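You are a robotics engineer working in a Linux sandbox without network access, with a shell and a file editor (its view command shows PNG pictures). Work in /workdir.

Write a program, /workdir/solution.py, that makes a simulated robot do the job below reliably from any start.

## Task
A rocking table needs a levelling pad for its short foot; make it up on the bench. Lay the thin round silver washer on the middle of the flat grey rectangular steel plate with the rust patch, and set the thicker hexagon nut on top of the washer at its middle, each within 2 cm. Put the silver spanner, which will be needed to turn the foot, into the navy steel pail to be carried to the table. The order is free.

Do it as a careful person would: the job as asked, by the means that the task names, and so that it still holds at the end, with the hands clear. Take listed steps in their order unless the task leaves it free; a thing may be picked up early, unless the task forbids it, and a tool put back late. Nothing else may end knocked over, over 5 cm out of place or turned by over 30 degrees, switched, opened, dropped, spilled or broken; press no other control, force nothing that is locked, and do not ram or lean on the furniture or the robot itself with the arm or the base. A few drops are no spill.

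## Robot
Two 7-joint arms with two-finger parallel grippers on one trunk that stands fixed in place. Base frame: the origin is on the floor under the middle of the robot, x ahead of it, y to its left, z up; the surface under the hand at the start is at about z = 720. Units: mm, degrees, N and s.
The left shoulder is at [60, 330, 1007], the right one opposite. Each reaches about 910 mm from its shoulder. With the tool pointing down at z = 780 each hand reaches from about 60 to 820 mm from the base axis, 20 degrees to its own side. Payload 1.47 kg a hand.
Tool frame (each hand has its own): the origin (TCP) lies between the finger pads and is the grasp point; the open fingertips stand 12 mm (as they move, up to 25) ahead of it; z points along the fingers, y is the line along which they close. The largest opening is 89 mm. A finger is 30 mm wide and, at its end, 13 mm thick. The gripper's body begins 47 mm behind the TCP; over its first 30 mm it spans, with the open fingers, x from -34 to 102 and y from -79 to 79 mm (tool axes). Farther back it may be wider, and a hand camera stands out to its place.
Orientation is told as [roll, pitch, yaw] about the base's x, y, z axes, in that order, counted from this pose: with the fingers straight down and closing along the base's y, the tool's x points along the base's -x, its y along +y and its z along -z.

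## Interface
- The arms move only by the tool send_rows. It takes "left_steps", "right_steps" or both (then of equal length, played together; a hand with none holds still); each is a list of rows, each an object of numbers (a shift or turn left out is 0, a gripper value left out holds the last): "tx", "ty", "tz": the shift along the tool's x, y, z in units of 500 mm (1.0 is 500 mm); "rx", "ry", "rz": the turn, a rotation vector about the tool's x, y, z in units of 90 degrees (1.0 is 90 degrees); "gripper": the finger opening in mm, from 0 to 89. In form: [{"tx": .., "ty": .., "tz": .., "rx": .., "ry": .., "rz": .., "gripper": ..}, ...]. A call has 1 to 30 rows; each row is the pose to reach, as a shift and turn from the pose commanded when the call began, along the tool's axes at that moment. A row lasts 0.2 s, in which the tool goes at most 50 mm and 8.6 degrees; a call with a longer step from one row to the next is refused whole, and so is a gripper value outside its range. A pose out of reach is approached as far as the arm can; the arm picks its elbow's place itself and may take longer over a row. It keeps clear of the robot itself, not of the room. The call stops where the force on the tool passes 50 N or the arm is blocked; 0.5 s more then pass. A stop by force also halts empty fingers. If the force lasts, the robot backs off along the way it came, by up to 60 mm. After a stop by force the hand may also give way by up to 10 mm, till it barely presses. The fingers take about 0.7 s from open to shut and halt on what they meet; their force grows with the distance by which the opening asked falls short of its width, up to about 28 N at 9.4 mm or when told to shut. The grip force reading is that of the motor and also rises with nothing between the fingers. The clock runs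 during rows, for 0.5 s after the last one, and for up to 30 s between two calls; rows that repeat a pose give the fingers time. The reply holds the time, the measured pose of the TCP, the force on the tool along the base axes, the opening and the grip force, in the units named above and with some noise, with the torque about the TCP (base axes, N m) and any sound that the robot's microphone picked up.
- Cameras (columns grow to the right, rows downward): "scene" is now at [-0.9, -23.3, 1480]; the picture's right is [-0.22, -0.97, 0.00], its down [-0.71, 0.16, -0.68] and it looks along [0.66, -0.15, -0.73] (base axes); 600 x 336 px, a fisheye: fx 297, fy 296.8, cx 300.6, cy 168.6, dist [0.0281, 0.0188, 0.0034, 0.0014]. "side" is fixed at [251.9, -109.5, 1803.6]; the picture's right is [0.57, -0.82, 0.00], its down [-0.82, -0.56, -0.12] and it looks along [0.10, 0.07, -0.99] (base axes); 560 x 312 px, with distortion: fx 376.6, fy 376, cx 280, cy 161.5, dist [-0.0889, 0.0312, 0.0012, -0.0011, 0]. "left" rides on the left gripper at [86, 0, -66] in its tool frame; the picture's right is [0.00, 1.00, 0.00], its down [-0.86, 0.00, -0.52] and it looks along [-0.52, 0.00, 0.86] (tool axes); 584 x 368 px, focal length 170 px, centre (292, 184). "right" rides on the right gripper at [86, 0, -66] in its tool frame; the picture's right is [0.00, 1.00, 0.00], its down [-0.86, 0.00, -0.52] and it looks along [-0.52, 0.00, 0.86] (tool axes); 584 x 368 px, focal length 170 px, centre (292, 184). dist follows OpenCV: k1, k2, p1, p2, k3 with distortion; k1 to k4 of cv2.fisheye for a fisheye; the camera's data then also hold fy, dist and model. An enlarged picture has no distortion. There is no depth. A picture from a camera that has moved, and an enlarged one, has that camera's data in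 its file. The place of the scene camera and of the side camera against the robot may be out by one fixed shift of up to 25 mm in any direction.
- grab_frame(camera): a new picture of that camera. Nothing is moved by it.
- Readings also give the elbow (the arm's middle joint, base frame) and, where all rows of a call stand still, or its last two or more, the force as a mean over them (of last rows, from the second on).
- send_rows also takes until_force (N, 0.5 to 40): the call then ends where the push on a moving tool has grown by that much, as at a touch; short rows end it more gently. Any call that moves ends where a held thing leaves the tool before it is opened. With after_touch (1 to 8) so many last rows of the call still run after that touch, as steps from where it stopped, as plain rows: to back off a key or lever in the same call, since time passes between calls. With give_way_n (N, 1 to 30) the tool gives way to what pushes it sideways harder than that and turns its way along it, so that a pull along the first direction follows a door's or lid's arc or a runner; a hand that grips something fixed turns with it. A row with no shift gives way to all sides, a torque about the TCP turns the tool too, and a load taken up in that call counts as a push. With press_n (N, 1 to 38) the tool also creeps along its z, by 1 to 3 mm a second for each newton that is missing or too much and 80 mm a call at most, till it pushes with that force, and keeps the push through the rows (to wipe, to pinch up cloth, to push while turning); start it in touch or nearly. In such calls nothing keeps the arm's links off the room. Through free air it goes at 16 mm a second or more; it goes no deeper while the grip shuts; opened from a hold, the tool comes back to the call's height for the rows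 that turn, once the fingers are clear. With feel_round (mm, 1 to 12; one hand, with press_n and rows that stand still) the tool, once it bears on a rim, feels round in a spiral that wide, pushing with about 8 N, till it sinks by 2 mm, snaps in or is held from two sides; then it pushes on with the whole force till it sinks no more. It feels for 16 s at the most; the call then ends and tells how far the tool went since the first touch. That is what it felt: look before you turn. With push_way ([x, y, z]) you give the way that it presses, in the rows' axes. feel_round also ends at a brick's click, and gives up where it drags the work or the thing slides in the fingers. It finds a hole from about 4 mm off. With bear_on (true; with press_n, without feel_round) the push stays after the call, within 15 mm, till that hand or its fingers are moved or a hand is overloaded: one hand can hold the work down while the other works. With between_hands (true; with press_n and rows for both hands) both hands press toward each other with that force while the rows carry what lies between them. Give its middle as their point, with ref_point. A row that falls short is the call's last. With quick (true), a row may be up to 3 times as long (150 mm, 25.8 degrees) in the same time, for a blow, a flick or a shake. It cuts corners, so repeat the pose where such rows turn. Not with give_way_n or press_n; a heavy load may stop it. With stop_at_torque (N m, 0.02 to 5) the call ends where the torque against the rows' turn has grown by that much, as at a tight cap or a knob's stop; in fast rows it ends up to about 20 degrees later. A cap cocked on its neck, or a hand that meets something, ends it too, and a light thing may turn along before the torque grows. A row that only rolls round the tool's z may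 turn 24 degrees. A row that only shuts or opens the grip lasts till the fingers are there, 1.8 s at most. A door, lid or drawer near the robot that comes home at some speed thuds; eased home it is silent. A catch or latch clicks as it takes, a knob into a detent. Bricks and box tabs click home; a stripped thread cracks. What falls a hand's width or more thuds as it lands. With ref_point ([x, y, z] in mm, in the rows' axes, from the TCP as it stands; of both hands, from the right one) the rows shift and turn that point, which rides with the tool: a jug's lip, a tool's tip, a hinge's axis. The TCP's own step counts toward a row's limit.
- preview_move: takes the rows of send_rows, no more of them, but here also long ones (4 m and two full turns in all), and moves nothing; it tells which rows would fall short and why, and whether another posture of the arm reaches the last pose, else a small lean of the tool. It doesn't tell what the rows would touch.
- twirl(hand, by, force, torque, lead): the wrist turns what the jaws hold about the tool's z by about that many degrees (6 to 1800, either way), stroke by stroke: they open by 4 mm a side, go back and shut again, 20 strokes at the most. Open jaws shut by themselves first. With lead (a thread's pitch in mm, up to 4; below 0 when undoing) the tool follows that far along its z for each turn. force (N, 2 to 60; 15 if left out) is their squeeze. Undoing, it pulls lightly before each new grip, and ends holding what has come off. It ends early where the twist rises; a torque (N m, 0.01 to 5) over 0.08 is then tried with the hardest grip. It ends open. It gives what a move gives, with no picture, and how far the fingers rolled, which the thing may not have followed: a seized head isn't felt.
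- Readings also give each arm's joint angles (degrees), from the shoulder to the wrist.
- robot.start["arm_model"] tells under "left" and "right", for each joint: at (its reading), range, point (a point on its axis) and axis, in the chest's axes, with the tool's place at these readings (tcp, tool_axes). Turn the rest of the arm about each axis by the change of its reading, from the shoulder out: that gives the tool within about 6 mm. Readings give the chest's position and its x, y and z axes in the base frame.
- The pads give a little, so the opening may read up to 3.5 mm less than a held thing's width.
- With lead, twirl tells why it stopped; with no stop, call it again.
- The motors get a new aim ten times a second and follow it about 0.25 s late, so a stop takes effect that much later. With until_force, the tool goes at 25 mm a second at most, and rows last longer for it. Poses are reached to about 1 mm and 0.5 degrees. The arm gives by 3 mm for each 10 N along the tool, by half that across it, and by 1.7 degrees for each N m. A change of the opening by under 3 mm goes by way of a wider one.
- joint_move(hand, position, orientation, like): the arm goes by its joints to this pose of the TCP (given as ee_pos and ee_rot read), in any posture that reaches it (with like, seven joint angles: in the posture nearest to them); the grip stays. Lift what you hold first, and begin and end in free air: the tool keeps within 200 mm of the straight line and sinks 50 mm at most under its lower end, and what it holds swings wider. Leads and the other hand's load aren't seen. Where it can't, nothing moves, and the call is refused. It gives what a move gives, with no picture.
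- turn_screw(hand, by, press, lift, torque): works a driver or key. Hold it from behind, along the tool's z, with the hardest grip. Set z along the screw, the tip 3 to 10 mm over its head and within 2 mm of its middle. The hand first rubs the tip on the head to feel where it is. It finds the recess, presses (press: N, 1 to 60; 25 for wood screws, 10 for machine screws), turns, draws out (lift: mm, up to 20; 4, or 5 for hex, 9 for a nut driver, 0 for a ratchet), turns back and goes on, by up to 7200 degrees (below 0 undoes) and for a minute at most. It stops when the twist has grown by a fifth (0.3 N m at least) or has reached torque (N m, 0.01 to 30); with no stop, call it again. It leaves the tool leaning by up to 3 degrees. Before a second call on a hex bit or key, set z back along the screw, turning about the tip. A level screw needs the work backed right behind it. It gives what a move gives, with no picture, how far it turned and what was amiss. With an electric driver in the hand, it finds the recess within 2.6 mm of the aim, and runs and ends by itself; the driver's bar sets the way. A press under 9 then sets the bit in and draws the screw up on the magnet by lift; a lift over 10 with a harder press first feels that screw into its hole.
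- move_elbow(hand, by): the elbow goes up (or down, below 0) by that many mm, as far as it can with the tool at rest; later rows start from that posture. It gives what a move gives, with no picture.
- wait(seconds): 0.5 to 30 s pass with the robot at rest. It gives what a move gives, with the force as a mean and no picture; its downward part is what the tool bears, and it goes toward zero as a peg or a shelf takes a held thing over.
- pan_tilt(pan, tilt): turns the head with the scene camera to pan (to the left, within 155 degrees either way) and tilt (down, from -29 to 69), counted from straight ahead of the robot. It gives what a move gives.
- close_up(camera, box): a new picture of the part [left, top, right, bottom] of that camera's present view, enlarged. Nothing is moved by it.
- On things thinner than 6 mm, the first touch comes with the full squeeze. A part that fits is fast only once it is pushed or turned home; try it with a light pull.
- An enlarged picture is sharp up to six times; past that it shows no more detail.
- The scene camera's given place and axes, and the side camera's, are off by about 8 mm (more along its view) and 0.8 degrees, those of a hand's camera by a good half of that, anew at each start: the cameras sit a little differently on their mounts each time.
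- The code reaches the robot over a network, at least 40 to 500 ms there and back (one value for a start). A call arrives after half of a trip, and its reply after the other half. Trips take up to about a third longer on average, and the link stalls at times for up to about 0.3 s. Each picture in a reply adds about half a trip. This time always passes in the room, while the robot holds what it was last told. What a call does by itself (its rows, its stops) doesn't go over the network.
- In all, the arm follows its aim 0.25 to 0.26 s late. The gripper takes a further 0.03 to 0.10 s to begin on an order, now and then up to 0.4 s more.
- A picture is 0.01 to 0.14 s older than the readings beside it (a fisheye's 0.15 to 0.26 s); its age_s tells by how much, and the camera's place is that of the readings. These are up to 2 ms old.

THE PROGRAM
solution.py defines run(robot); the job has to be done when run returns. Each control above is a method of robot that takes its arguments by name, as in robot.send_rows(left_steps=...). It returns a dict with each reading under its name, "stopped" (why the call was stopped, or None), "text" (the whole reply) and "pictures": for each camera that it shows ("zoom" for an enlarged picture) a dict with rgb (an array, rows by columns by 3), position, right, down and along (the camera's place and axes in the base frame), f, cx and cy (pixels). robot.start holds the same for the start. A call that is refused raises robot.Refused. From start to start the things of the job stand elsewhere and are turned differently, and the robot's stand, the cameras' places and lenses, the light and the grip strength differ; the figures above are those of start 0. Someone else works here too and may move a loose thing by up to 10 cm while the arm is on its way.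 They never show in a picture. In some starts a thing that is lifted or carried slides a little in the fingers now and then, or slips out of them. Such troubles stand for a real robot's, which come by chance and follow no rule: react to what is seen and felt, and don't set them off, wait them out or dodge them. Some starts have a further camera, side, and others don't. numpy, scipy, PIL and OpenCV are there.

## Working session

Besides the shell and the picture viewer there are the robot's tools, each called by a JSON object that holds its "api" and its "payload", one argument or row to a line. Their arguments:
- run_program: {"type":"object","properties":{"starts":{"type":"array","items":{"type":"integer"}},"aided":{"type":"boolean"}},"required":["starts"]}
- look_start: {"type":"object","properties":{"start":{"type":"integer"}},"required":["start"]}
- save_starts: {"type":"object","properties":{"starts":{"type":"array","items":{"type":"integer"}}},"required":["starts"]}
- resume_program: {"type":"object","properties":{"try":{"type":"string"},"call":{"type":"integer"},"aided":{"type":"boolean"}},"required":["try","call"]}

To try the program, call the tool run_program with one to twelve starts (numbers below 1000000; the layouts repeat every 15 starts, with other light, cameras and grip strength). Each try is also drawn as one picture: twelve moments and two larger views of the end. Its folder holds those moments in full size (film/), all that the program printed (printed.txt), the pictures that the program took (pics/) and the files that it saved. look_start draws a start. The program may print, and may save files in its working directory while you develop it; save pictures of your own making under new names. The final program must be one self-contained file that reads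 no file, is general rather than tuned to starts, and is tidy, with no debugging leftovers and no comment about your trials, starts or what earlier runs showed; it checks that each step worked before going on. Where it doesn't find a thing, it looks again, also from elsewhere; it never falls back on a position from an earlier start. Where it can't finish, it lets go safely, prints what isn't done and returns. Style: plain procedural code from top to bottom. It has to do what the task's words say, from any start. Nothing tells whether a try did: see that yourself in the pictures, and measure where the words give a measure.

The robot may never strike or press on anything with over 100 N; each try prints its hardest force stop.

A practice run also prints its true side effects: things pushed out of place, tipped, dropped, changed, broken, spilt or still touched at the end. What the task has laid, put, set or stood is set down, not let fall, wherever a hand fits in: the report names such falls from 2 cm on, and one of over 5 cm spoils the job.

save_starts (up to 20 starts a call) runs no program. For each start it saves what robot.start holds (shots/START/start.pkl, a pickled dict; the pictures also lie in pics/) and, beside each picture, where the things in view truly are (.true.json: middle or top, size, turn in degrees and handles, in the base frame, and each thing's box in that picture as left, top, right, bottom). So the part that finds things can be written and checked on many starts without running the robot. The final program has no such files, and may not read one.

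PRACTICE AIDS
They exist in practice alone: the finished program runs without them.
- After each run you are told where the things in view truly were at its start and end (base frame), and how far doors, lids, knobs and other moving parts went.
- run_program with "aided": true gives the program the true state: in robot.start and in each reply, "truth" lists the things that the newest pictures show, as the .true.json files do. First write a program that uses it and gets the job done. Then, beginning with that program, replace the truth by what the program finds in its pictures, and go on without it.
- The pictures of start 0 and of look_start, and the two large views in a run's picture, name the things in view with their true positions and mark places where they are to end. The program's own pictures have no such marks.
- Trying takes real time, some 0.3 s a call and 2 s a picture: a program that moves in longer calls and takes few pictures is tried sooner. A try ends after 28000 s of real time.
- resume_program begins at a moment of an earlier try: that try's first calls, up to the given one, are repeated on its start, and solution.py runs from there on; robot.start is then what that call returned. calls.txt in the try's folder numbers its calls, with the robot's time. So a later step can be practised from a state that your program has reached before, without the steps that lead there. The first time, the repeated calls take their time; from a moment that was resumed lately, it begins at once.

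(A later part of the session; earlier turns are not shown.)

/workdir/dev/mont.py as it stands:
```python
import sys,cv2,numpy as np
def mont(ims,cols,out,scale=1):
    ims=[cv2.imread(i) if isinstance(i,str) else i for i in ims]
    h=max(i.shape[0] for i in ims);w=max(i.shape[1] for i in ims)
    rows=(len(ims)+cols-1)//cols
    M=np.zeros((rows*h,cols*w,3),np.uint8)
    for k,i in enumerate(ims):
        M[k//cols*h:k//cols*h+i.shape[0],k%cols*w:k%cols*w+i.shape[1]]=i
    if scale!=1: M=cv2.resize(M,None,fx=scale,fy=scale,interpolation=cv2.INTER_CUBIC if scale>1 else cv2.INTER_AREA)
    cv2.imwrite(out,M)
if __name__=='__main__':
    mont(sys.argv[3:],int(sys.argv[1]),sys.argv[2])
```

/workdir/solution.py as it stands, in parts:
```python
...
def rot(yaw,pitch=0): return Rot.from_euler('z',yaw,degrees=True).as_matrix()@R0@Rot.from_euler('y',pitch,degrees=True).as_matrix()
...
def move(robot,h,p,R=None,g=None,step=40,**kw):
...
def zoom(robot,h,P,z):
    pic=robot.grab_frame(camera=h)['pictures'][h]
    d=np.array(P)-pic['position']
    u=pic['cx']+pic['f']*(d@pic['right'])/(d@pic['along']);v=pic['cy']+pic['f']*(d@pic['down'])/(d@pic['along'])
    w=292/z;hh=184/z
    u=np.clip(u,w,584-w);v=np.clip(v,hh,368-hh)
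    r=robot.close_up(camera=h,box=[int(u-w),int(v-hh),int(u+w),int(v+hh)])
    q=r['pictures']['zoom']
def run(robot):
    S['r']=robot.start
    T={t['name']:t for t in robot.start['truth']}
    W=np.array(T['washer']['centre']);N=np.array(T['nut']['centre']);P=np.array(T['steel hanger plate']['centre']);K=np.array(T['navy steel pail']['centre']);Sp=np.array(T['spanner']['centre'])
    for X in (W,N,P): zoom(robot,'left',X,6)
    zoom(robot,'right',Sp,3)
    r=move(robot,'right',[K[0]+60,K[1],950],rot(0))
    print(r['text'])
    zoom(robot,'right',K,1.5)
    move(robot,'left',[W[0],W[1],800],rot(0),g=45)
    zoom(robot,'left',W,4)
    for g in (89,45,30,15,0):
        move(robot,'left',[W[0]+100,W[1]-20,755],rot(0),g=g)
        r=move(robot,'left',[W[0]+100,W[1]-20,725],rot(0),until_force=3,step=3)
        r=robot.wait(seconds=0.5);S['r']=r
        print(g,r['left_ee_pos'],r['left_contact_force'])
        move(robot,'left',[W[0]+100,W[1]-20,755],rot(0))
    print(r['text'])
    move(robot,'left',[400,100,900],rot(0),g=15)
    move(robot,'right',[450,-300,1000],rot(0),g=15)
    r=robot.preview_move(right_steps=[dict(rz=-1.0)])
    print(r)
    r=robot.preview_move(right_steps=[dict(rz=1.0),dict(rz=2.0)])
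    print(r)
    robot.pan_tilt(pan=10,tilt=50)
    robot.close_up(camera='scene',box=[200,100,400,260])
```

View /workdir/view/a.png

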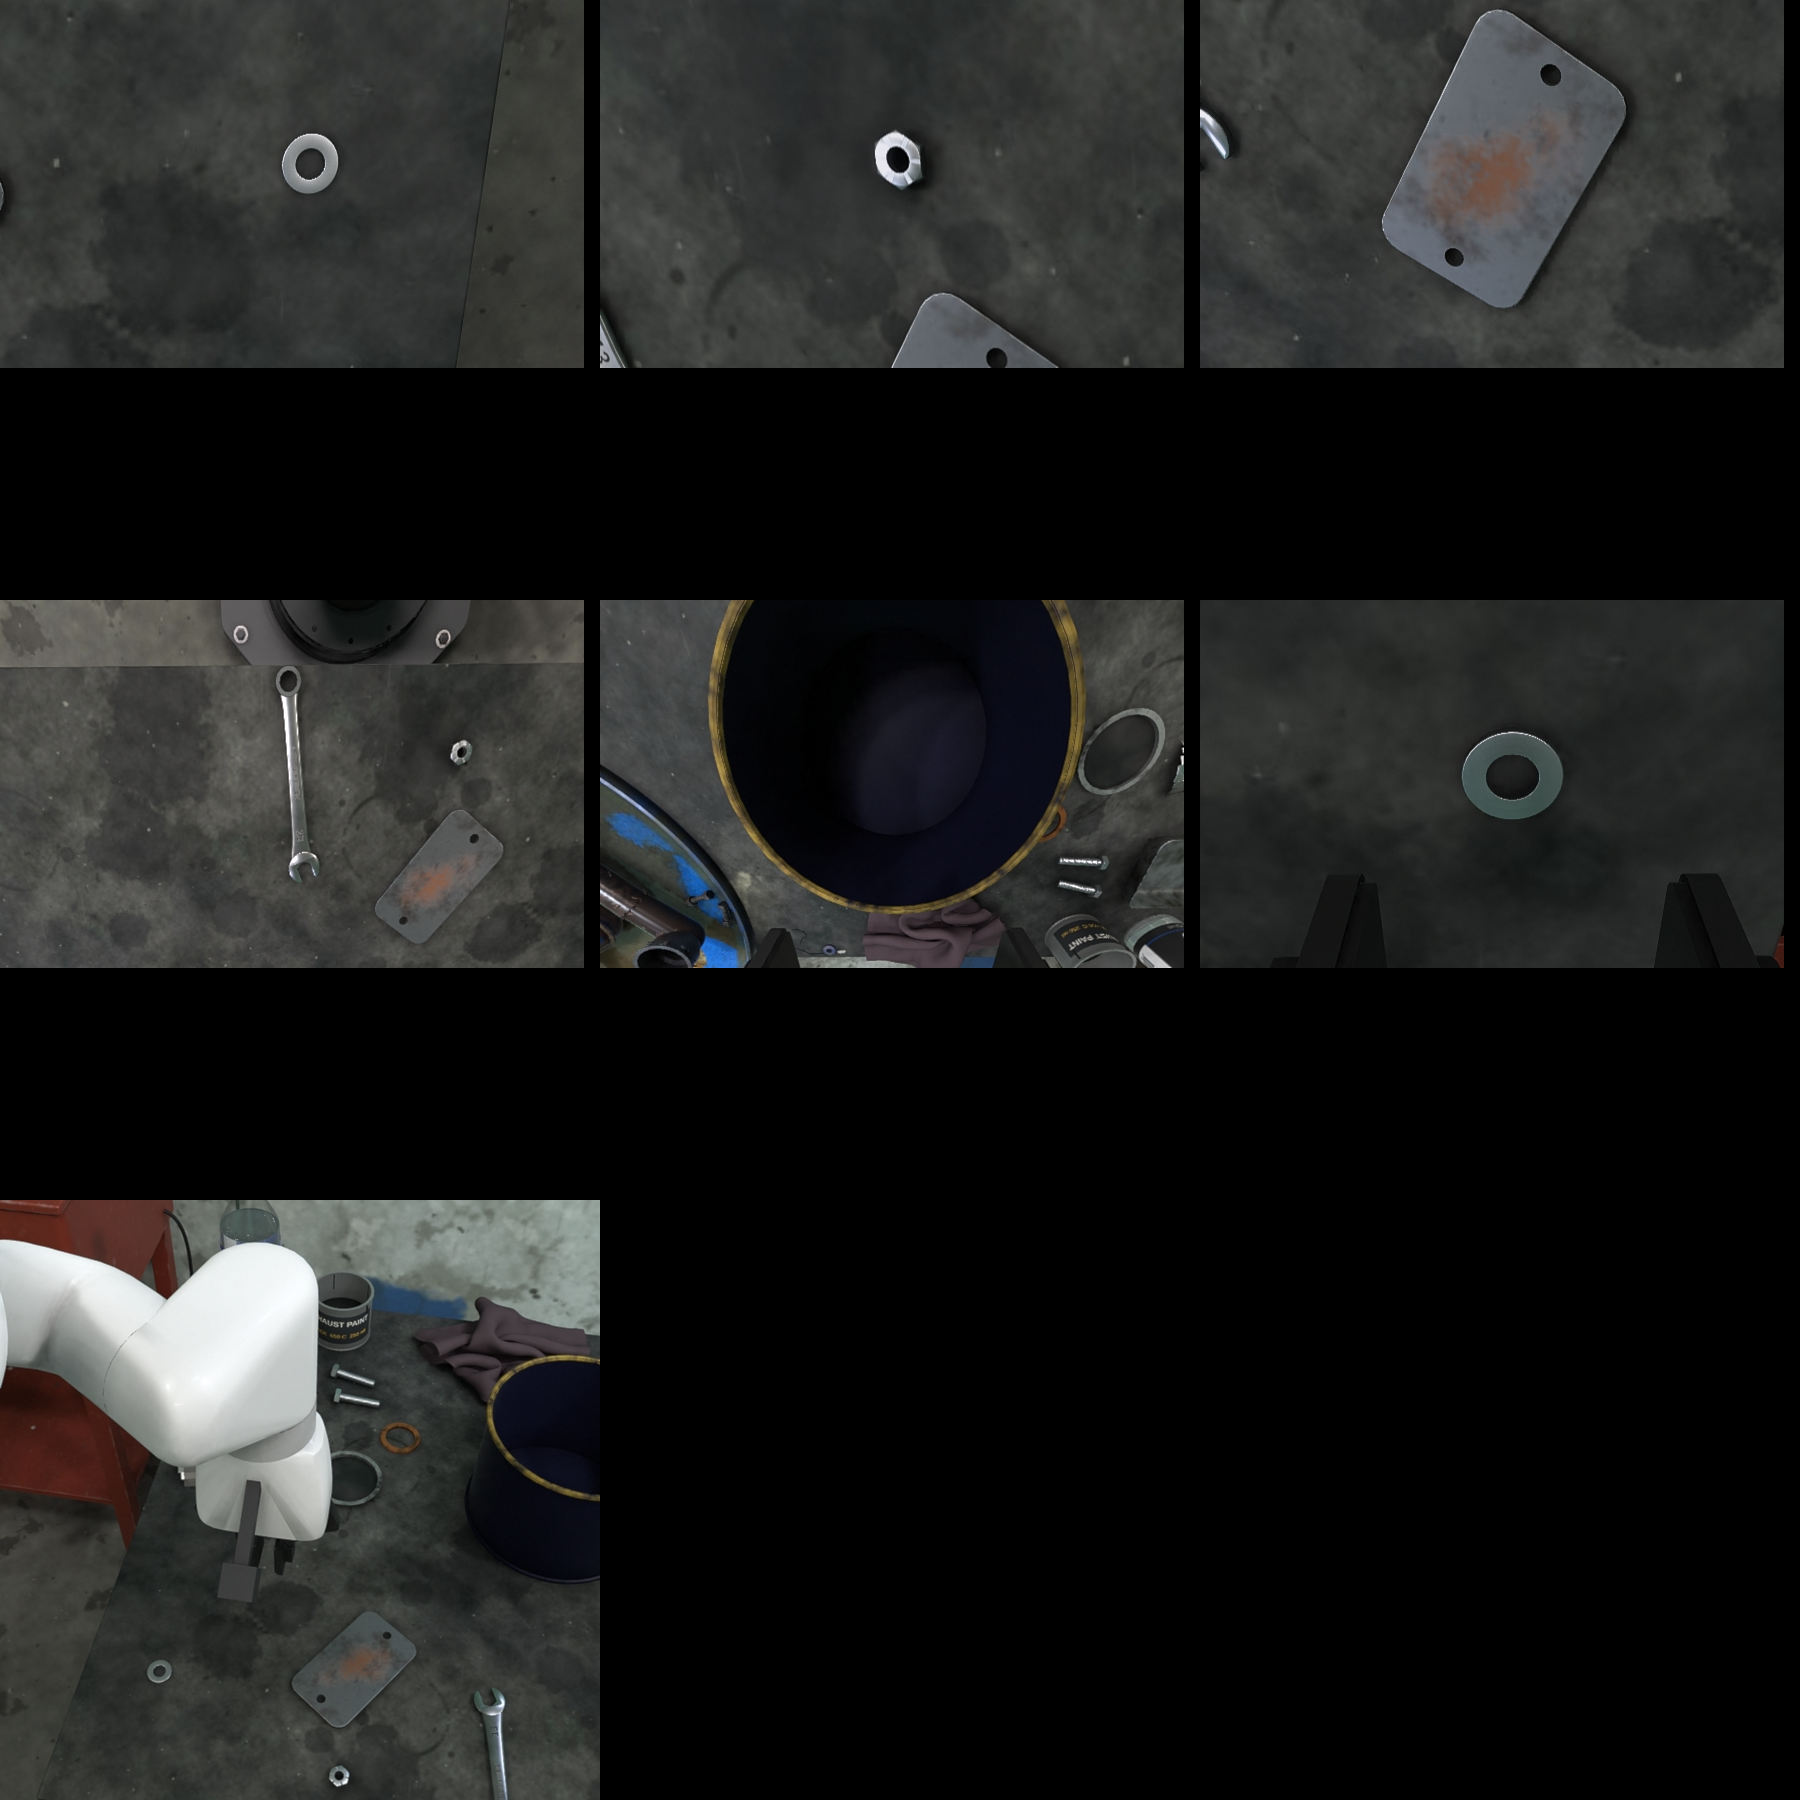

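```bash
cd /workdir; cat > dev/u.py <<'E'
import json,cv2,numpy as np,sys
sys.path.insert(0,'/workdir/dev')
from mont import mont
def load(p):
    p=p[:-4] if p.endswith('.png') else p
    d=json.load(open(p+'.json'))
    d={k:(np.array(v) if isinstance(v,list) else v) for k,v in d.items()}
    d['rgb']=cv2.imread(p+'.png')[:,:,::-1].copy()
    return d
def proj(pic,P):
    d=np.asarray(P,float)-pic['position']
    z=d@pic['along']
    return np.stack([pic['cx']+pic['f']*(d@pic['right'])/z,pic['cy']+pic['f']*(d@pic['down'])/z],-1)
def plane(pic,c,a,b,ha,hb,res):
    i=np.arange(-ha,ha+1e-6,res);j=np.arange(-hb,hb+1e-6,res)
    P=np.array(c,float)+i[None,:,None]*np.array(a,float)+j[:,None,None]*np.array(b,float)
    uv=proj(pic,P).astype(np.float32)-0.5
    return cv2.remap(pic['rgb'],uv[...,0],uv[...,1],cv2.INTER_LINEAR)
def grid(im,ha,hb,res,step=20):
    im=im[:,:,::-1].copy()
    o=im.copy()
    for t in np.arange(-(ha//step)*step,ha+1,step):
        x=int(round((t+ha)/res));cv2.line(o,(x,0),(x,im.shape[0]),(0,255,255),1);cv2.putText(im,str(int(t)),(x+1,10),0,0.33,(0,255,0))
    for t in np.arange(-(hb//step)*step,hb+1,step):
        x=int(round((t+hb)/res));cv2.line(o,(0,x),(im.shape[1],x),(0,255,255),1);cv2.putText(im,str(int(t)),(0,x-1),0,0.33,(0,255,0))
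    return cv2.addWeighted(im,.75,o,.25,0)
def gam(im,g=0.5): return (255*(im/255.)**g).astype(np.uint8)
E
python3 - <<'E'
import sys;sys.path.insert(0,'dev')
from u import *
p=load('runs/003_start0/pics/012_zoom');q=load('runs/003_start0/pics/011_right')
a=grid(gam(plane(q,[620,-181,868],[1,0,0],[0,-1,0],110,110,.4)),110,110,.4,10)
b=grid(gam(plane(p,[620,-181,723],[1,0,0],[0,-1,0],110,110,.4),.4),110,110,.4,10)
s=load('runs/003_start0/pics/008_zoom')
t=np.radians(8)
c=grid(plane(s,[302,-127,724],[np.cos(t),np.sin(t),0],[np.sin(t),-np.cos(t),0],110,110,.4),110,110,.4,10)
mont([a,b,c],3,'view/a.png')
E
python3 - <<'E'
s=open('/workdir/solution.py').read()
s=s[:s.index("    for X in (W,N,P)")]
s+='''    move(robot,'right',[400,-130,950],rot(0),g=12)
    Rl=Rot.from_euler('x',-75,degrees=True).as_matrix()@rot(90)
    move(robot,'left',[400,280,1050],rot(90))
    move(robot,'left',[400,280,1000],Rot.from_euler('x',-90,degrees=True).as_matrix()@rot(90))
    zoom(robot,'left',[400,-130,1020],2.2)
    move(robot,'right',[400,-130,950],rot(-90),g=12)
    zoom(robot,'left',[400,-130,1020],2.2)
    move(robot,'right',[400,-130,950],rot(-90),g=35)
    zoom(robot,'left',[400,-130,1020],2.2)
    robot.close_up(camera='left',box=[200,100,400,300])
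    move(robot,'left',[400,280,1050],rot(90))
    move(robot,'right',[Sp[0],Sp[1],800],rot(-82),g=60)
    zoom(robot,'right',Sp,1.3)
'''
open('/workdir/solution.py','w').write(s)
E
```

```text
(no output)
```

View /workdir/view/a.png

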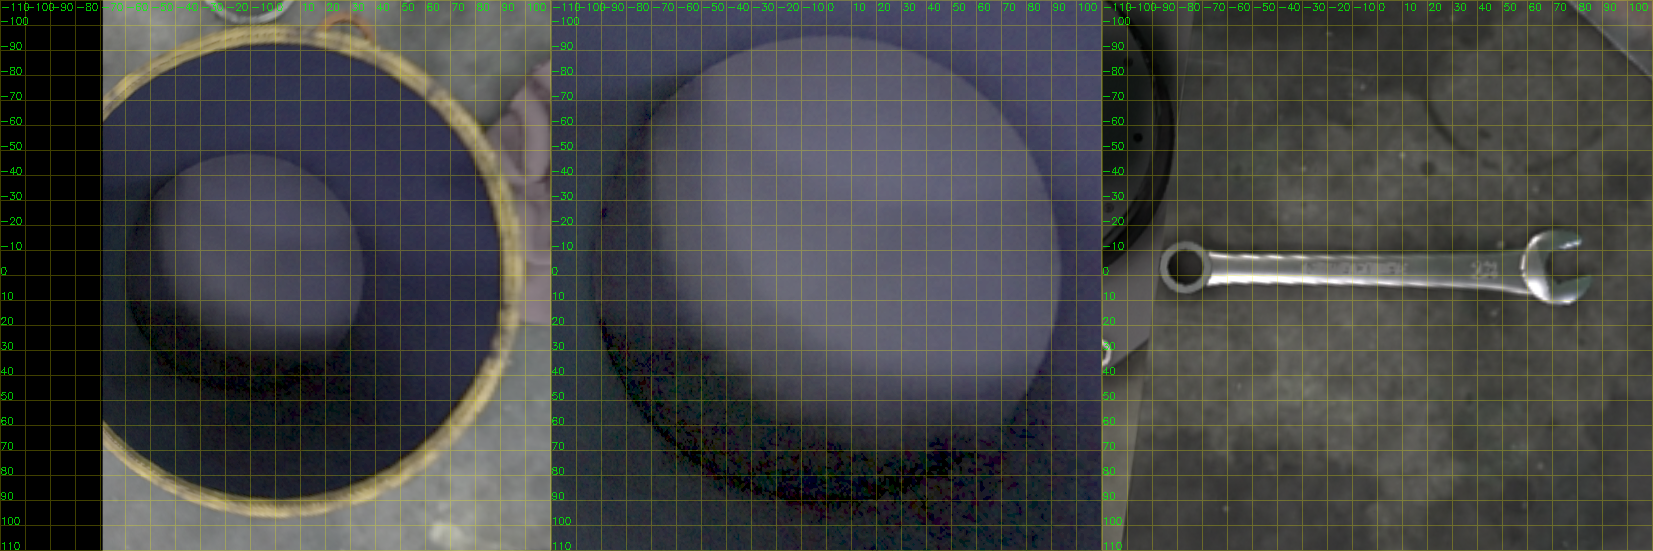

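{"api": "run_program", "payload": {
  "starts": [0],
  "aided": true
}}

```text
start 0: the program ran to its end; ended at 20 s after 16 calls; force stops 0; side effects: none; picture: runs/004_start0/film.png
truly, at the start (base frame, mm): washer middle [351.0, 204.0, 721.0], turned 10.0 degrees; steel hanger plate middle [388.0, 15.0, 722.0], turned -35.0 degrees; nut middle [278.0, 15.0, 724.0], turned 176.0 degrees; spanner middle [302.0, -127.0, 724.0], turned 8.0 degrees; navy steel pail middle [620.0, -181.0, 795.0], turned -7.0 degrees
truly, at the end (base frame, mm): washer middle [351.0, 204.0, 721.0], turned 10.0 degrees; steel hanger plate middle [388.0, 15.0, 722.0], turned -35.0 degrees; nut middle [278.0, 15.0, 724.0], turned 176.0 degrees; spanner middle [302.0, -127.0, 724.0], turned 8.0 degrees; navy steel pail middle [620.0, -181.0, 795.0], turned -7.0 degrees; exhaust paint lid middle [625.0, 55.0, 722.0], turned -90.0 degrees; chrome heat shield middle [625.0, 185.0, 728.0], turned -76.0 degrees; copper exhaust gasket middle [700.0, 0.0, 722.0], turned -90.0 degrees
move [ 400 -130  950] -> [400.0, -130.7, 950.2] [-0.2, 0.1, 0.0] 11.7 0.0 [0.3, 0.4, 1.2] [65.6, -15.8, -32.9, 133.4, -9.9, 60.5, -141.4] None [] 1.9
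move [ 400  280 1050] -> [400.0, 279.6, 1049.1] [0.3, 0.1, 90.1] 89.0 0.1 [0.1, 0.0, -0.1] [21.6, -26.7, -10.6, 128.3, -4.7, 78.3, -76.8] None [] 5.0
move [ 400  280 1000] -> [400.7, 280.2, 1001.6] [-63.7, 89.2, 26.2] 89.0 0.0 [0.8, -0.1, -0.2] [31.5, 18.6, -68.3, 133.9, 68.4, 123.4, -154.0] None [] 8.0
move [ 400 -130  950] -> [399.0, -129.9, 949.9] [-0.2, -0.1, -90.0] 11.7 0.0 [0.4, 1.1, 0.0] [54.7, -14.4, -22.7, 133.7, -6.3, 60.0, -54.2] None [] 11.7
move [ 400 -130  950] -> [400.3, -129.8, 950.1] [-0.2, 0.0, -89.9] 34.6 0.0 [0.1, -0.4, 0.2] [54.7, -14.1, -22.8, 133.4, -6.2, 59.9, -54.5] None [] 13.6
move [ 400  280 1050] -> [400.4, 280.0, 1050.9] [0.0, 0.2, 90.1] 89.0 0.1 [-0.1, -0.3, -0.3] [22.6, -27.1, -11.5, 128.3, -5.1, 78.2, -76.4] None [] 17.6
move [ 302. -127.  800.] -> [303.3, -126.0, 799.1] [0.4, -0.2, -82.1] 59.5 0.1 [0.1, 0.3, 1.1] [57.0, -10.0, -18.1, 159.7, -7.0, 29.7, -52.6] None [] 19.3
```

```bash
cd /workdir; ls runs/004_start0/pics/*zoom.png; python3 - <<'E'
import sys,glob;sys.path.insert(0,'dev')
from u import *
f=sorted(glob.glob('runs/004_start0/pics/*zoom.png'))
print([load(x)['rgb'].shape for x in f],[load(x)['f'] for x in f])
ims=[grid(gam(plane(load(x),[400,-130,1020],[-1,0,0],[0,0,-1],120,120,.45),.6),120,120,.45,10) for x in f[:3]]
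mont(ims,3,'view/a.png')
E
```

```text
runs/004_start0/pics/006_zoom.png
runs/004_start0/pics/009_zoom.png
runs/004_start0/pics/013_zoom.png
runs/004_start0/pics/014_zoom.png
runs/004_start0/pics/019_zoom.png
[(368, 584, 3), (368, 584, 3), (368, 584, 3), (368, 584, 3), (368, 584, 3)] [371.4, 373.6, 371.4, 311.9, 220.5]
```

View /workdir/view/a.png

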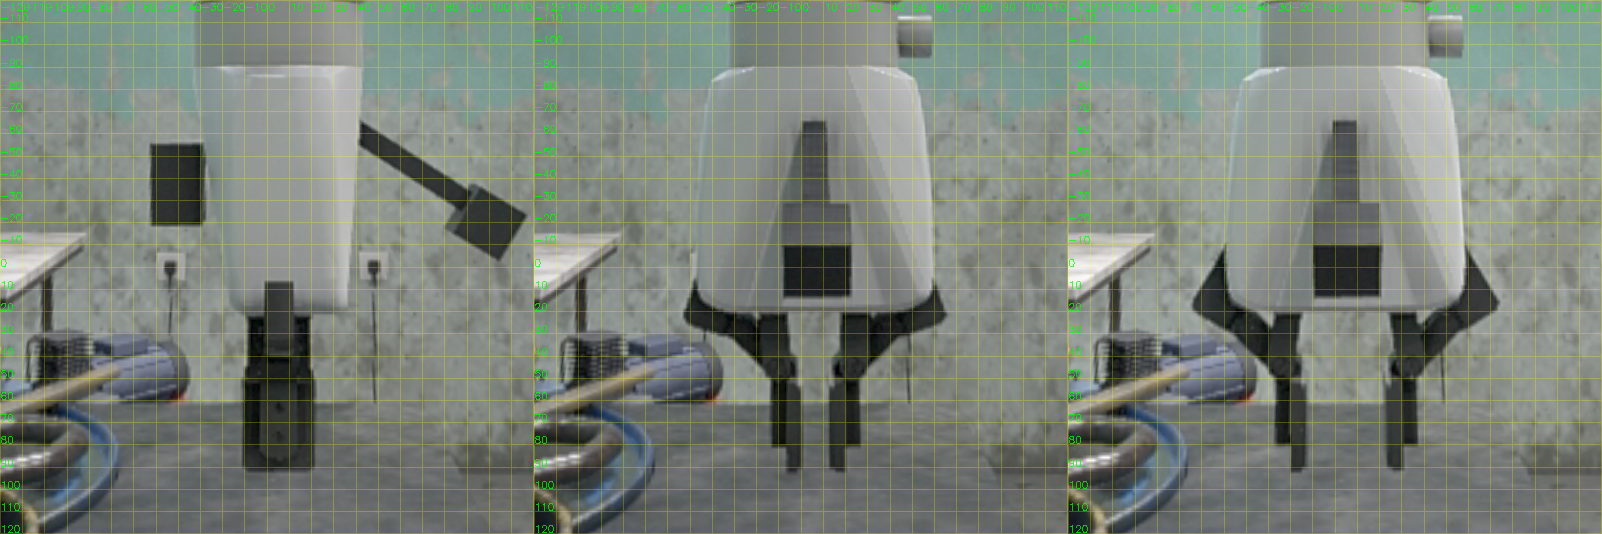

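```bash
cd /workdir; cat > solution.py <<'E'
import json
import numpy as np, cv2
from scipy.spatial.transform import Rotation

TABLE=720.
SHOULDER={'left':np.array([60.,330.]),'right':np.array([60.,-330.])}
TRAVEL=930.
NAMES={'washer':'washer','nut':'nut','plate':'steel hanger plate','spanner':'spanner','pail':'navy steel pail'}
LOG=[]
def wrap(a): return (a+180)%360-180
def unit(a): return np.array([np.cos(np.radians(a)),np.sin(np.radians(a))])
def axes(a):
    c,s=unit(a); return np.array([[c,s,0],[s,-c,0],[0,0,-1.]])
def pose(w,h):
    r=w['now']
    return np.array(r[h+'_ee_pos'],float),Rotation.from_euler('xyz',r[h+'_ee_rot'],degrees=True).as_matrix()@np.diag([-1.,1,-1])
def heading(w,h):
    R=pose(w,h)[1]; return np.degrees(np.arctan2(R[1,0],R[0,0]))
def bearing(h,xy):
    d=np.asarray(xy)[:2]-SHOULDER[h]; return np.degrees(np.arctan2(d[1],d[0]))
def upd(w,r):
    for t in r.get('truth',[]): w['T'][t['name']]=t
def move(w,h,xy,z,a=None,g=None,step=35,**kw):
    p0,R0=pose(w,h); a0=heading(w,h); p1=np.array([xy[0],xy[1],z],float)
    a0=bearing(h,p0)+wrap(a0-bearing(h,p0))
    a1=a0 if a is None else bearing(h,p1)+wrap(a-bearing(h,p1))
    n=int(max(1,np.ceil(np.linalg.norm(p1-p0)/step),np.ceil(abs(a1-a0)/7.5)))
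    for first in range(0,n,22):
        p,R=pose(w,h); rows=[]
        for k in range(first+1,min(n,first+22)+1):
            d=R.T@(p0+(p1-p0)*k/n-p)/500
            t=Rotation.from_matrix(R.T@axes(a0+(a1-a0)*k/n)).as_rotvec(degrees=True)/90
            row=dict(zip(('tx','ty','tz','rx','ry','rz'),map(float,[*d,*t])))
            if g is not None: row['gripper']=g
            rows.append(row)
        r=w['now']=w['robot'].send_rows(**{h+'_steps':rows},**kw); upd(w,r)
        if r['stopped']: break
    p,R=pose(w,h)
    print(f"{r['time']:.1f} move",h,np.round(p1,1),round(a1),'err',np.round(p-p1,1),round(wrap(heading(w,h)-a1),1),r[h+'_ee_rot'][:2],r[h+'_width'],r[h+'_finger_force'],r[h+'_contact_force'],np.round(r[h+'_joint angles']).astype(int),(r['stopped'] or '')[:90])
    extra=[l for l in r['text'].split('\n') if not l.startswith(('left_','right_','time','chest','head','stopped')) and 'joints allow' not in l]
    if extra: print('    ',extra)
    return r
def grip(w,h,g):
    r=w['now']=w['robot'].send_rows(**{h+'_steps':[{'gripper':g}]*3}); upd(w,r)
    print(f"{r['time']:.1f} grip",g,r[h+'_ee_pos'],r[h+'_width'],r[h+'_finger_force'],r[h+'_contact_force'],r['stopped'])
    return r[h+'_width']
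def snap(w,h,tag,box=None):
    if box is None: r=w['robot'].grab_frame(camera=h)
    else: r=w['robot'].close_up(camera=h,box=box)
    upd(w,r)
    LOG.append(dict(tag=tag,hand=h,box=box,truth={k:w['T'].get(v) for k,v in NAMES.items()},pos=w['now'][h+'_ee_pos'],rot=w['now'][h+'_ee_rot'],width=w['now'][h+'_width']))
    json.dump(LOG,open('log.json','w'))
def zoom(w,h,tag,P,half):
    p,R=pose(w,h)
    d=R.T@(np.array(P)-p)-[86,0,-66]
    al=d@[-.517,0,.856]
    u=292+169.5*d[1]/al;v=184+169.5*(d@[-.856,0,-.517])/al
    hh=np.clip(169.5*half*np.linalg.norm(d)/al**2,184/6,184);ww=hh*584/368
    u=np.clip(u,ww,584-ww);v=np.clip(v,hh,368-hh)
    snap(w,h,tag,[int(u-ww),int(v-hh),int(u+ww),int(v+hh)])
def where(w,n):
    t=w['T'][NAMES[n]]; return np.array(t['centre'][:2]),t['yaw']
OUT=np.array([(x,y) for x in(-37,0,37) for y in(-55,-28,0,28,55)]+[(0,70),(0,-70),(75,16),(75,-16),(110,16),(110,-16)],float)
def room(w,xy,a):
    P=xy+OUT@axes(a)[:2,:2].T
    return np.linalg.norm(P-where(w,'pail')[0],axis=1).min()-97
def choose(w,h,xy,opts):
    a0=heading(w,h);t0=wrap(a0-bearing(h,pose(w,h)[0]))
    def cost(a):
        t=wrap(a-bearing(h,xy))
        return 10*max(0,40-room(w,xy,a))+20*max(0,abs(t)-145)+.2*abs(t-t0)
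    return min(opts,key=cost)
def tip(g): return 25.4-50+np.sqrt(2500-(g/2-10.5)**2)
def pick(w,h,n):
    xy,yaw=where(w,n)
    a=choose(w,h,xy,np.arange(0,360,10))
    move(w,h,pose(w,h)[0],TRAVEL)
    move(w,h,xy,TRAVEL,a,38)
    zoom(w,h,n+'_high',[*xy,722],50)
    for _ in range(3):
        xy,yaw=where(w,n)
        a=choose(w,h,xy,np.arange(0,360,10) if n=='washer' else yaw+np.arange(0,360,60))
        move(w,h,xy,790,a)
        zoom(w,h,n+'_low',[*xy,722],40)
        if np.linalg.norm(where(w,n)[0]-xy)<2: break
        print('MOVED',n,xy,where(w,n))
    move(w,h,xy,TABLE+tip(38)+12,a)
    move(w,h,xy,TABLE+tip(38)-5,a,step=2.5,until_force=3)
    z=pose(w,h)[0][2]
    move(w,h,xy,z+(0.5 if n=='washer' else 2.3),a)
    grip(w,h,0)
    z=pose(w,h)[0][2]
    zoom(w,h,n+'_grip',[*xy,722],30)
    move(w,h,xy,z+50,a,step=15)
    zoom(w,h,n+'_held',[*xy,772],30)
    print(w['T'][NAMES[n]])
    return z
def place(w,h,n,base,z,top):
    xy=where(w,base)[0]
    a=choose(w,h,xy,np.arange(0,360,10))
    move(w,h,xy-20*unit(a),z+50,a)
    zoom(w,h,base+'_target',[*xy,725],80 if base=='plate' else 40)
    zoom(w,h,n+'_held',[*pose(w,h)[0][:2],772],30)
    print(w['T'][NAMES[n]])
    xy=where(w,base)[0]
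    if w['now'][h+'_width']<10: print('LOST');return False
    move(w,h,xy,z+top+12,a)
    move(w,h,xy,z+top-6,a,step=2.5,until_force=2.5)
    grip(w,h,34)
    move(w,h,xy,z+60,a,step=15)
    zoom(w,h,n+'_placed',[*xy,725],80)
    move(w,h,xy-70*unit(a),TRAVEL,a)
    zoom(w,h,n+'_placed_high',[*xy,725],80)
    print(w['T'][NAMES[n]])
    return True
def run(robot):
    w=dict(robot=robot,now=robot.start,T={});upd(w,robot.start)
    for h,s in(('left',1),('right',-1)):
        move(w,h,[340,200*s],1050,180,89)
    for h,s in(('left',1),('right',-1)):
        snap(w,h,'survey')
        for top in(20,125):
            for left in((60,230) if h=='left' else (160,330)): snap(w,h,'tile',[left,top,left+195,top+123])
    for h,s in(('left',1),('right',-1)):
        o='right' if h=='left' else 'left'
        move(w,o,[300,-380*s],1050,90*s)
        for xy,z,a in(([400,150*s],1000,180),([380,220*s],950,-100*s),([400,100*s],960,-10*s)):
            move(w,h,xy,z,a)
            snap(w,h,'calib',[117,5,467,225])
        if h=='left':
            for n,base,top in(('washer','plate',5),('nut','washer',7.5)):
                for _ in range(2):
                    z=pick(w,h,n)
                    if place(w,h,n,base,z,top): break
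    h='right'
    for _ in range(2):
        K=where(w,'pail')[0];b=bearing(h,K)
        move(w,h,pose(w,h)[0],1000)
        move(w,h,K-60*unit(b),1000,b)
        zoom(w,h,'pail_high',[*K,868],120)
        xy,yaw=where(w,'spanner')
        a=choose(w,h,xy,[yaw,yaw+180])
        move(w,h,xy-70*unit(a),TRAVEL,a,38)
        zoom(w,h,'spanner_high',[*xy,724],105)
        for _ in range(3):
            xy,yaw=where(w,'spanner')
            a=choose(w,h,xy,[yaw,yaw+180])
            G=xy-30*unit(a)
            move(w,h,G,800,a)
            zoom(w,h,'spanner_low',[*(xy+15*unit(a)),724],100)
            if np.linalg.norm(where(w,'spanner')[0]-xy)<2: break
            print('MOVED spanner')
        move(w,h,G,TABLE+tip(38)+15,a)
        move(w,h,G,TABLE+tip(38)-5,a,step=2.5,until_force=3)
        move(w,h,G,pose(w,h)[0][2]+1,a)
        grip(w,h,0)
        z=pose(w,h)[0][2]
        snap(w,h,'spanner_grip',[100,0,484,242])
        move(w,h,G,z+180,a,step=20)
        snap(w,h,'spanner_held',[100,0,484,242]);print(w['T']['spanner'])
        if w['now'][h+'_width']<5: print('LOST');continue
        K=where(w,'pail')[0];b=bearing(h,K)
        move(w,h,K-30*unit(b),z+180,b,step=25)
        snap(w,h,'spanner_over',[100,0,484,242]);print(w['T']['spanner'])
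        if w['now'][h+'_width']<5: print('LOST');continue
        K=where(w,'pail')[0]
        G=K-(where(w,'spanner')[0]-pose(w,h)[0][:2])
        move(w,h,G,z+165,b)
        move(w,h,G,z-5,b,step=8,until_force=4)
        print(w['T']['spanner'])
        grip(w,h,24)
        move(w,h,G,TRAVEL,b,step=15)
        move(w,h,K-60*unit(b),1000,b)
        zoom(w,h,'pail_done',[*K,800],130)
        break
E
```

```text
(no output)
```

{"api": "run_program", "payload": {
  "starts": [0],
  "aided": true
}}

```text
start 0: the program ran to its end; ended at 122 s after 100 calls; force stops 0; side effects: none; picture: runs/005_start0/film.png
truly, at the start (base frame, mm): washer middle [351.0, 204.0, 721.0], turned 10.0 degrees; steel hanger plate middle [388.0, 15.0, 722.0], turned -35.0 degrees; nut middle [278.0, 15.0, 724.0], turned 176.0 degrees; spanner middle [302.0, -127.0, 724.0], turned 8.0 degrees; navy steel pail middle [620.0, -181.0, 795.0], turned -7.0 degrees
truly, at the end (base frame, mm): washer middle [421.0, 163.0, 721.0], turned 45.0 degrees; steel hanger plate middle [388.0, 15.0, 722.0], turned -35.0 degrees; nut middle [421.0, 164.0, 727.0], turned -150.0 degrees; spanner middle [620.0, -181.0, 728.0], turned 15.0 degrees; navy steel pail middle [620.0, -181.0, 795.0], turned -7.0 degrees; copper exhaust gasket middle [700.0, 0.0, 722.0], turned -90.0 degrees; exhaust paint lid middle [625.0, 55.0, 722.0], turned -90.0 degrees; maroon rag middle [859.0, -126.0, 736.0]; bolt middle [750.0, 60.0, 729.0], turned -93.0 degrees; bolt middle [790.0, 70.0, 729.0], turned -103.0 degrees
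2  -2 125   0  68  24] 
88.5 move right [ 562.  -196.4 1000. ] 15 err [ 1.2 -0.8  0. ] 0.1 [0.0, -0.3] 88.7 0.0 [0.9, 0.4, 0.5] [ 25   9 -11 101   2  71  -2] 
91.6 move right [ 232.7 -136.7  930. ] 8 err [ 0.   0.5 -0.7] -0.3 [-0.3, 0.2] 37.6 0.0 [-0.1, 0.1, -0.1] [ 42 -43   6 159   4  63  36] 
93.5 move right [ 272.3 -131.2  800. ] 8 err [ 0.   0.5 -0.7] 0.3 [0.3, -0.2] 37.6 0.1 [0.5, -0.5, -0.4] [ 38 -15   6 164   3  30  33] 
94.8 move right [ 272.3 -131.2  759.7] 8 err [ 0.4 -0.1  0.1] -0.1 [-0.2, 0.2] 37.6 0.0 [-0.2, 0.3, -0.8] [ 37  -5   6 166   2  19  34] 
97.2 move right [ 272.3 -131.2  739.7] 8 err [-1.2 -0.   4.9] -0.2 [0.2, 0.1] 37.6 0.0 [-0.4, 0.5, 0.3] [ 37  -1   7 165   0  16  36] stopped in row 9 (right hand): the force on the tool changed by as much as was asked; the 
98.1 move right [ 272.3 -131.2  745.6] 8 err [-0.1 -0.2  0. ] -0.2 [0.2, 0.1] 37.6 0.1 [0.0, 0.0, 0.2] [ 36  -1   7 165   0  16  36] 
100.0 grip 0 [272.1, -131.4, 745.5] 13.2 28.4 [0.6, 0.0, 0.0] None
103.0 move right [ 272.3 -131.2  925.5] 8 err [ 0.8 -1.3 -0.7] -0.2 [-0.1, -0.3] 13.2 27.9 [0.8, 0.0, -0.3] [ 37 -34   6 154   4  60  32] 
{'name': 'spanner', 'centre': [303.0, -127.0, 903.0], 'size': [174.0, 30.0, 9.0], 'yaw': 8.0, 'tilt': 2, 'foot_top_z': [897.0, 909.0], 'handles': [[304.0, -128.0, 903.0]]}
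106.6 move right [ 591.  -188.7  925.5] 15 err [0.4 1.3 1. ] 0.3 [-0.2, 0.4] 13.2 28.1 [0.0, 0.0, -0.4] [ 22  17  -8 102   3  60  -2] 
{'name': 'spanner', 'centre': [620.0, -179.0, 904.0], 'size': [174.0, 30.0, 9.0], 'yaw': 16.0, 'tilt': 1, 'foot_top_z': [899.0, 910.0], 'handles': [[621.0, -179.0, 904.0]]}
107.8 move right [ 591.4 -189.4  910.5] 15 err [ 0.7 -0.5 -0.1] -0.2 [0.0, -0.3] 13.2 28.2 [0.3, -0.2, -0.8] [ 22  18  -8 103   3  59  -2] 
115.4 move right [ 591.4 -189.4  740.5] 15 err [-0.1  0.2  8.8] -0.2 [0.3, 0.2] 13.2 27.8 [-0.8, 0.6, 0.3] [ 22  34  -8 110   7  37  -4] stopped in row 22 (right hand): the force on the tool changed by as much as was asked; the
{'name': 'spanner', 'centre': [621.0, -181.0, 728.0], 'size': [174.0, 30.0, 9.0], 'yaw': 15.0, 'tilt': 1, 'foot_top_z': [722.0, 733.0], 'handles': [[621.0, -182.0, 728.0]]}
116.9 grip 24 [590.4, -189.3, 749.4] 24.4 0.0 [-0.2, -0.2, -1.0] None
120.2 move right [ 591.4 -189.4  930. ] 15 err [ 0.5 -0.8  0.8] 0.3 [-0.4, 0.1] 24.4 0.1 [-0.5, -0.8, 0.3] [ 22  17  -9 101   3  62  -3] 
121.5 move right [ 562.  -196.4 1000. ] 15 err [ 0.4  0.8 -0.5] -0.3 [0.1, 0.0] 24.4 0.1 [-0.1, 0.4, 0.7] [ 23   9  -9 101   1  70  -1]
```

```bash
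cd /workdir; head -62 runs/005_start0/printed.txt | cut -c1-190
```

```text
1.3 move left [ 340.  200. 1050.] -180 err [ 0.7 -0.5 -0.2] 0.0 [-0.1, 0.0] 89.0 0.0 [0.1, -1.1, -0.1] [  43  -35  -14  133   -8   80 -147] 
2.8 move right [ 340. -200. 1050.] 180 err [ 0.   0.3 -0.6] 0.0 [0.0, 0.0] 88.7 0.1 [0.1, -0.2, -0.1] [  62  -39  -27  133  -16   83 -138] 
8.8 move right [ 300. -380. 1050.] 90 err [0.  0.1 0.5] -0.1 [0.1, 0.1] 88.7 0.0 [-0.1, 0.6, -0.6] [ 24 -52 -22 140 -18  90 -80] 
10.0 move left [ 400.  150. 1000.] -180 err [0.3 0.6 0.3] 0.0 [0.1, 0.1] 89.0 0.0 [0.3, -0.6, 0.6] [  45  -18  -16  129   -5   69 -148] 
13.2 move left [380. 220. 950.] -100 err [-0.8 -0.2 -1.1] 0.0 [-0.1, 0.2] 89.0 0.1 [-0.1, 0.6, -0.3] [ 28 -25  -8 144  -4  61 -78] 
17.0 move left [400. 100. 960.] -10 err [0.4 0.1 0.3] -0.1 [-0.3, -0.2] 89.0 0.1 [0.1, 0.3, -0.6] [ 21 -11  13 129   2  62  22] 
18.2 move left [400.4 100.1 930. ] -10 err [-0.2  0.2 -0.4] -0.1 [0.2, 0.3] 89.0 0.2 [0.1, -0.5, 0.1] [ 21  -9  13 133   2  55  22] 
19.6 move left [351. 204. 930.] 0 err [-1.  -0.3  0.6] 0.3 [0.1, -0.2] 37.7 0.0 [-0.4, 0.3, -0.7] [ 16 -28   7 150   4  59  20] 
21.6 move left [351. 204. 790.] 0 err [ 0.8 -0.3  0.1] 0.2 [-0.1, -0.2] 37.7 0.1 [0.0, -0.1, 0.2] [ 15  -7   9 160   2  28  22] 
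22.8 move left [351.  204.  756.7] 0 err [ 0.6 -0.3  0. ] -0.4 [0.1, 0.4] 37.7 0.1 [-0.9, -0.1, -0.4] [ 14   0   9 160   0  19  23] 
24.9 move left [351.  204.  739.7] 0 err [-0.5  0.2  4.8] -0.1 [-0.1, -0.1] 37.7 0.1 [-1.4, 0.2, 1.6] [ 14   3   9 160  -2  17  25] stopped in row 7 (left hand): the force on the tool change
25.8 move left [351. 204. 745.] 0 err [-0.4  0.2 -0.5] -0.1 [-0.1, -0.1] 37.7 0.1 [0.1, -0.2, 0.4] [ 14   3   9 160  -2  17  25] 
27.5 grip 0 [350.9, 204.3, 745.1] 0.0 22.5 [0.0, 0.5, -0.9] None
29.3 move left [351.  204.  795.1] 0 err [ 0.2 -0.7 -0.6] 0.0 [0.0, 0.0] 0.0 22.7 [-0.4, 0.6, 0.5] [ 15  -8   9 160   3  29  22] 
{'name': 'washer', 'centre': [421.0, 155.0, 721.0], 'size': [24.0, 24.0, 3.0], 'yaw': 40.0, 'tilt': 0, 'foot_top_z': [720.0, 723.0]}
31.7 move left [369.2  21.8 795.1] -20 err [0.8 1.4 0.2] -0.0 [-0.2, 0.2] 0.0 22.9 [-0.4, -0.1, -0.3] [ 26  11  19 136  -7  34  30] 
{'name': 'washer', 'centre': [421.0, 155.0, 721.0], 'size': [24.0, 24.0, 3.0], 'yaw': 40.0, 'tilt': 0, 'foot_top_z': [720.0, 723.0]}
LOST
33.7 move left [370.   23.2 930. ] -20 err [ 0.1  0.7 -0.4] 0.1 [0.5, -0.1] 0.0 22.8 [-0.5, 0.3, 0.2] [ 24  -4  20 128   2  56  23] 
35.4 move left [421. 155. 930.] 0 err [-1.  -0.5  1.2] 0.2 [-0.3, 0.3] 38.2 0.0 [-1.0, 0.0, -0.7] [ 15 -11  11 135   2  56  25] 
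37.4 move left [421. 155. 790.] 0 err [ 1.5 -0.8 -0.7] -0.1 [0.0, -0.2] 38.2 0.1 [0.4, -0.2, -0.5] [ 15   7  11 143  -2  31  28] 
38.6 move left [421.  155.  756.7] 0 err [-0.2  0.   0.6] -0.2 [0.0, -0.1] 38.2 0.0 [0.5, 0.1, 0.6] [ 15  12  10 143  -5  25  29] 
40.8 move left [421.  155.  739.7] 0 err [-1.4  0.7  4.8] 0.2 [0.0, 0.2] 38.2 0.6 [-0.2, 0.6, 0.2] [ 16  14   9 144  -6  22  31] stopped in row 8 (left hand): the force on the tool changed b
41.7 move left [421. 155. 745.] 0 err [ 0.   0.2 -0.7] 0.1 [0.1, 0.2] 38.2 0.1 [-0.1, 0.0, -0.4] [ 16  14   9 144  -6  22  30] 
43.2 grip 0 [421.8, 154.4, 746.9] 0.0 22.0 [-1.4, 0.8, 7.1] None
44.6 move left [421.  155.  796.9] 0 err [  1.5  -0.5 -41.6] 0.1 [0.1, 0.1] 0.0 22.7 [0.3, -1.0, 2.1] [ 15  13  10 143  -5  24  30] stopped in row 3 (left hand): the held thing left the tool
{'name': 'washer', 'centre': [421.0, 163.0, 721.0], 'size': [24.0, 24.0, 3.0], 'yaw': 45.0, 'tilt': 0, 'foot_top_z': [720.0, 723.0]}
46.8 move left [369.2  21.8 796.9] -20 err [-0.2 -0.2 -1.8] -0.1 [0.0, -0.1] 0.0 23.0 [0.2, 0.4, -0.1] [ 25  12  19 136  -7  34  30] 
{'name': 'washer', 'centre': [421.0, 163.0, 721.0], 'size': [24.0, 24.0, 3.0], 'yaw': 45.0, 'tilt': 0, 'foot_top_z': [720.0, 723.0]}
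LOST
49.0 move left [369.   21.6 930. ] -20 err [0.2 0.9 0.5] 0.1 [0.0, -0.1] 0.0 23.0 [-0.7, 0.4, 0.3] [ 24  -4  21 128   2  56  23] 
50.3 move left [278.  15. 930.] -30 err [-0.2  0.8 -0.9] -0.0 [-0.1, 0.2] 38.0 0.2 [0.4, 0.5, -0.5] [ 30 -16  24 138   8  56  19] 
52.1 move left [278.  15. 790.] -4 err [-0.8 -2.   1. ] -0.2 [0.0, -0.4] 38.0 0.1 [0.3, 0.3, 0.1] [ 26   4  29 146  -4  30  54] 
53.3 move left [278.   15.  756.7] -4 err [-0.4  0.2  0. ] 0.4 [0.1, 0.2] 38.0 0.1 [0.2, -0.6, 0.1] [ 28  11  26 147 -12  24  60] 
55.4 move left [278.   15.  739.7] -4 err [0.  0.4 4.6] -0.2 [0.0, -0.2] 38.0 0.0 [0.1, -0.6, 0.5] [ 28  13  25 147 -14  22  61] stopped in row 7 (left hand): the force on the tool changed b
56.3 move left [278.   15.  746.6] -4 err [-0.3  0.5 -0.3] -0.2 [0.0, -0.3] 38.0 0.1 [0.2, -0.1, 0.1] [ 28  13  25 147 -14  22  61] 
57.9 grip 0 [278.0, 15.3, 746.2] 16.1 28.3 [0.5, -0.1, -0.7] None
59.7 move left [278.   15.  796.2] -4 err [ 0.6 -0.1  0.8] -0.2 [-0.3, -0.1] 16.1 27.8 [0.3, 0.0, -0.1] [ 26   3  29 146  -3  31  53] 
{'name': 'nut', 'centre': [279.0, 15.0, 775.0], 'size': [19.0, 16.0, 8.0], 'yaw': 176.0, 'tilt': 0, 'foot_top_z': [771.0, 779.0]}
61.9 move left [403.7 153.  796.2] 30 err [ 0.4  0.1 -0.6] 0.1 [0.0, -0.1] 16.1 28.1 [-0.1, -0.1, -0.8] [ 12   3  15 146  -2  31  58] 
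{'name': 'nut', 'centre': [404.0, 153.0, 774.0], 'size': [19.0, 16.0, 8.0], 'yaw': -150.0, 'tilt': 0, 'foot_top_z': [770.0, 778.0]}
63.6 move left [421.  163.  765.7] 30 err [-0.6 -0.3  0.1] -0.1 [0.0, 0.0] 16.1 27.8 [-0.1, 0.4, 0.1] [ 11  10  13 144  -5  26  58] 
66.2 move left [421.  163.  747.7] 30 err [-0.1  0.5  0.8] 0.0 [0.0, -0.1] 16.1 28.3 [-0.1, -0.1, -0.4] [ 12  13  12 144  -7  23  60] stopped in row 8 (left hand): the force on the tool chan
67.7 grip 34 [420.9, 163.5, 748.5] 33.4 0.1 [-1.0, -0.7, -0.4] None
69.2 move left [421.  163.  806.2] 30 err [ 0.5 -0.6  1.5] -0.1 [0.1, 0.0] 33.4 0.0 [1.0, -0.4, 0.4] [ 11   3  14 143  -1  34  56] 
71.2 move left [360.4 128.  930. ] 30 err [-0.4  0.2 -1.7] -0.0 [0.0, 0.0] 33.4 0.1 [-0.1, 0.1, -0.2] [ 16 -19  17 142   7  56  58] 
{'name': 'nut', 'centre': [421.0, 164.0, 727.0], 'size': [19.0, 16.0, 8.0], 'yaw': -150.0, 'tilt': 0, 'foot_top_z': [723.0, 731.0]}
75.3 move left [ 300.  380. 1050.] -90 err [ 0.4 -0.4  0.6] -0.0 [0.2, 0.1] 33.4 0.1 [-0.2, 0.1, 0.2] [ 31 -54 -26 140 -21  92 -75] 
78.5 move right [ 400. -150. 1000.] 180 err [1.  0.2 0.1] -0.1 [-0.3, 0.2] 88.7 0.1 [0.6, -0.1, 0.0] [  63  -20  -31  129  -11   70 -142] 
81.8 move right [ 380. -220.  950.] 100 err [-1.7 -0.3 -0.4] -0.2 [0.2, 0.3] 88.7 0.0 [0.4, -0.2, 0.1] [ 43 -27 -22 144 -11  62 -71] 
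85.2 move right [ 400. -100.  960.] 10 err [ 0.6  0.4 -0.3] 0.2 [0.1, 0.0] 88.7 0.0 [-0.3, -0.5, 0.2] [ 36 -10  -2 130   0  61  24] 
86.6 move right [ 400.6  -99.6 1000. ] 10 err [-0.2  0.1  0.1] 0.1 [0.0, 0.1] 88.7 0.1 [0.4, 0.5, 1.2] [ 36 -12  -2 125   0  68  24] 
88.5 move right [ 562.  -196.4 1000. ] 15 err [ 1.2 -0.8  0. ] 0.1 [0.0, -0.3] 88.7 0.0 [0.9, 0.4, 0.5] [ 25   9 -11 101   2  71  -2] 
91.6 move right [ 232.7 -136.7  930. ] 8 err [ 0.   0.5 -0.7] -0.3 [-0.3, 0.2] 37.6 0.0 [-0.1, 0.1, -0.1] [ 42 -43   6 159   4  63  36] 
93.5 move right [ 272.3 -131.2  800. ] 8 err [ 0.   0.5 -0.7] 0.3 [0.3, -0.2] 37.6 0.1 [0.5, -0.5, -0.4] [ 38 -15   6 164   3  30  33] 
94.8 move right [ 272.3 -131.2  759.7] 8 err [ 0.4 -0.1  0.1] -0.1 [-0.2, 0.2] 37.6 0.0 [-0.2, 0.3, -0.8] [ 37  -5   6 166   2  19  34] 
97.2 move right [ 272.3 -131.2  739.7] 8 err [-1.2 -0.   4.9] -0.2 [0.2, 0.1] 37.6 0.0 [-0.4, 0.5, 0.3] [ 37  -1   7 165   0  16  36] stopped in row 9 (right hand): the force on the tool cha
98.1 move right [ 272.3 -131.2  745.6] 8 err [-0.1 -0.2  0. ] -0.2 [0.2, 0.1] 37.6 0.1 [0.0, 0.0, 0.2] [ 36  -1   7 165   0  16  36] 
100.0 grip 0 [272.1, -131.4, 745.5] 13.2 28.4 [0.6, 0.0, 0.0] None
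103.0 move right [ 272.3 -131.2  925.5] 8 err [ 0.8 -1.3 -0.7] -0.2 [-0.1, -0.3] 13.2 27.9 [0.8, 0.0, -0.3] [ 37 -34   6 154   4  60  32] 
{'name': 'spanner', 'centre': [303.0, -127.0, 903.0], 'size': [174.0, 30.0, 9.0], 'yaw': 8.0, 'tilt': 2, 'foot_top_z': [897.0, 909.0], 'handles': [[304.0, -128.0, 903.0]]}
106.6 move right [ 591.  -188.7  925.5] 15 err [0.4 1.3 1. ] 0.3 [-0.2, 0.4] 13.2 28.1 [0.0, 0.0, -0.4] [ 22  17  -8 102   3  60  -2] 
```

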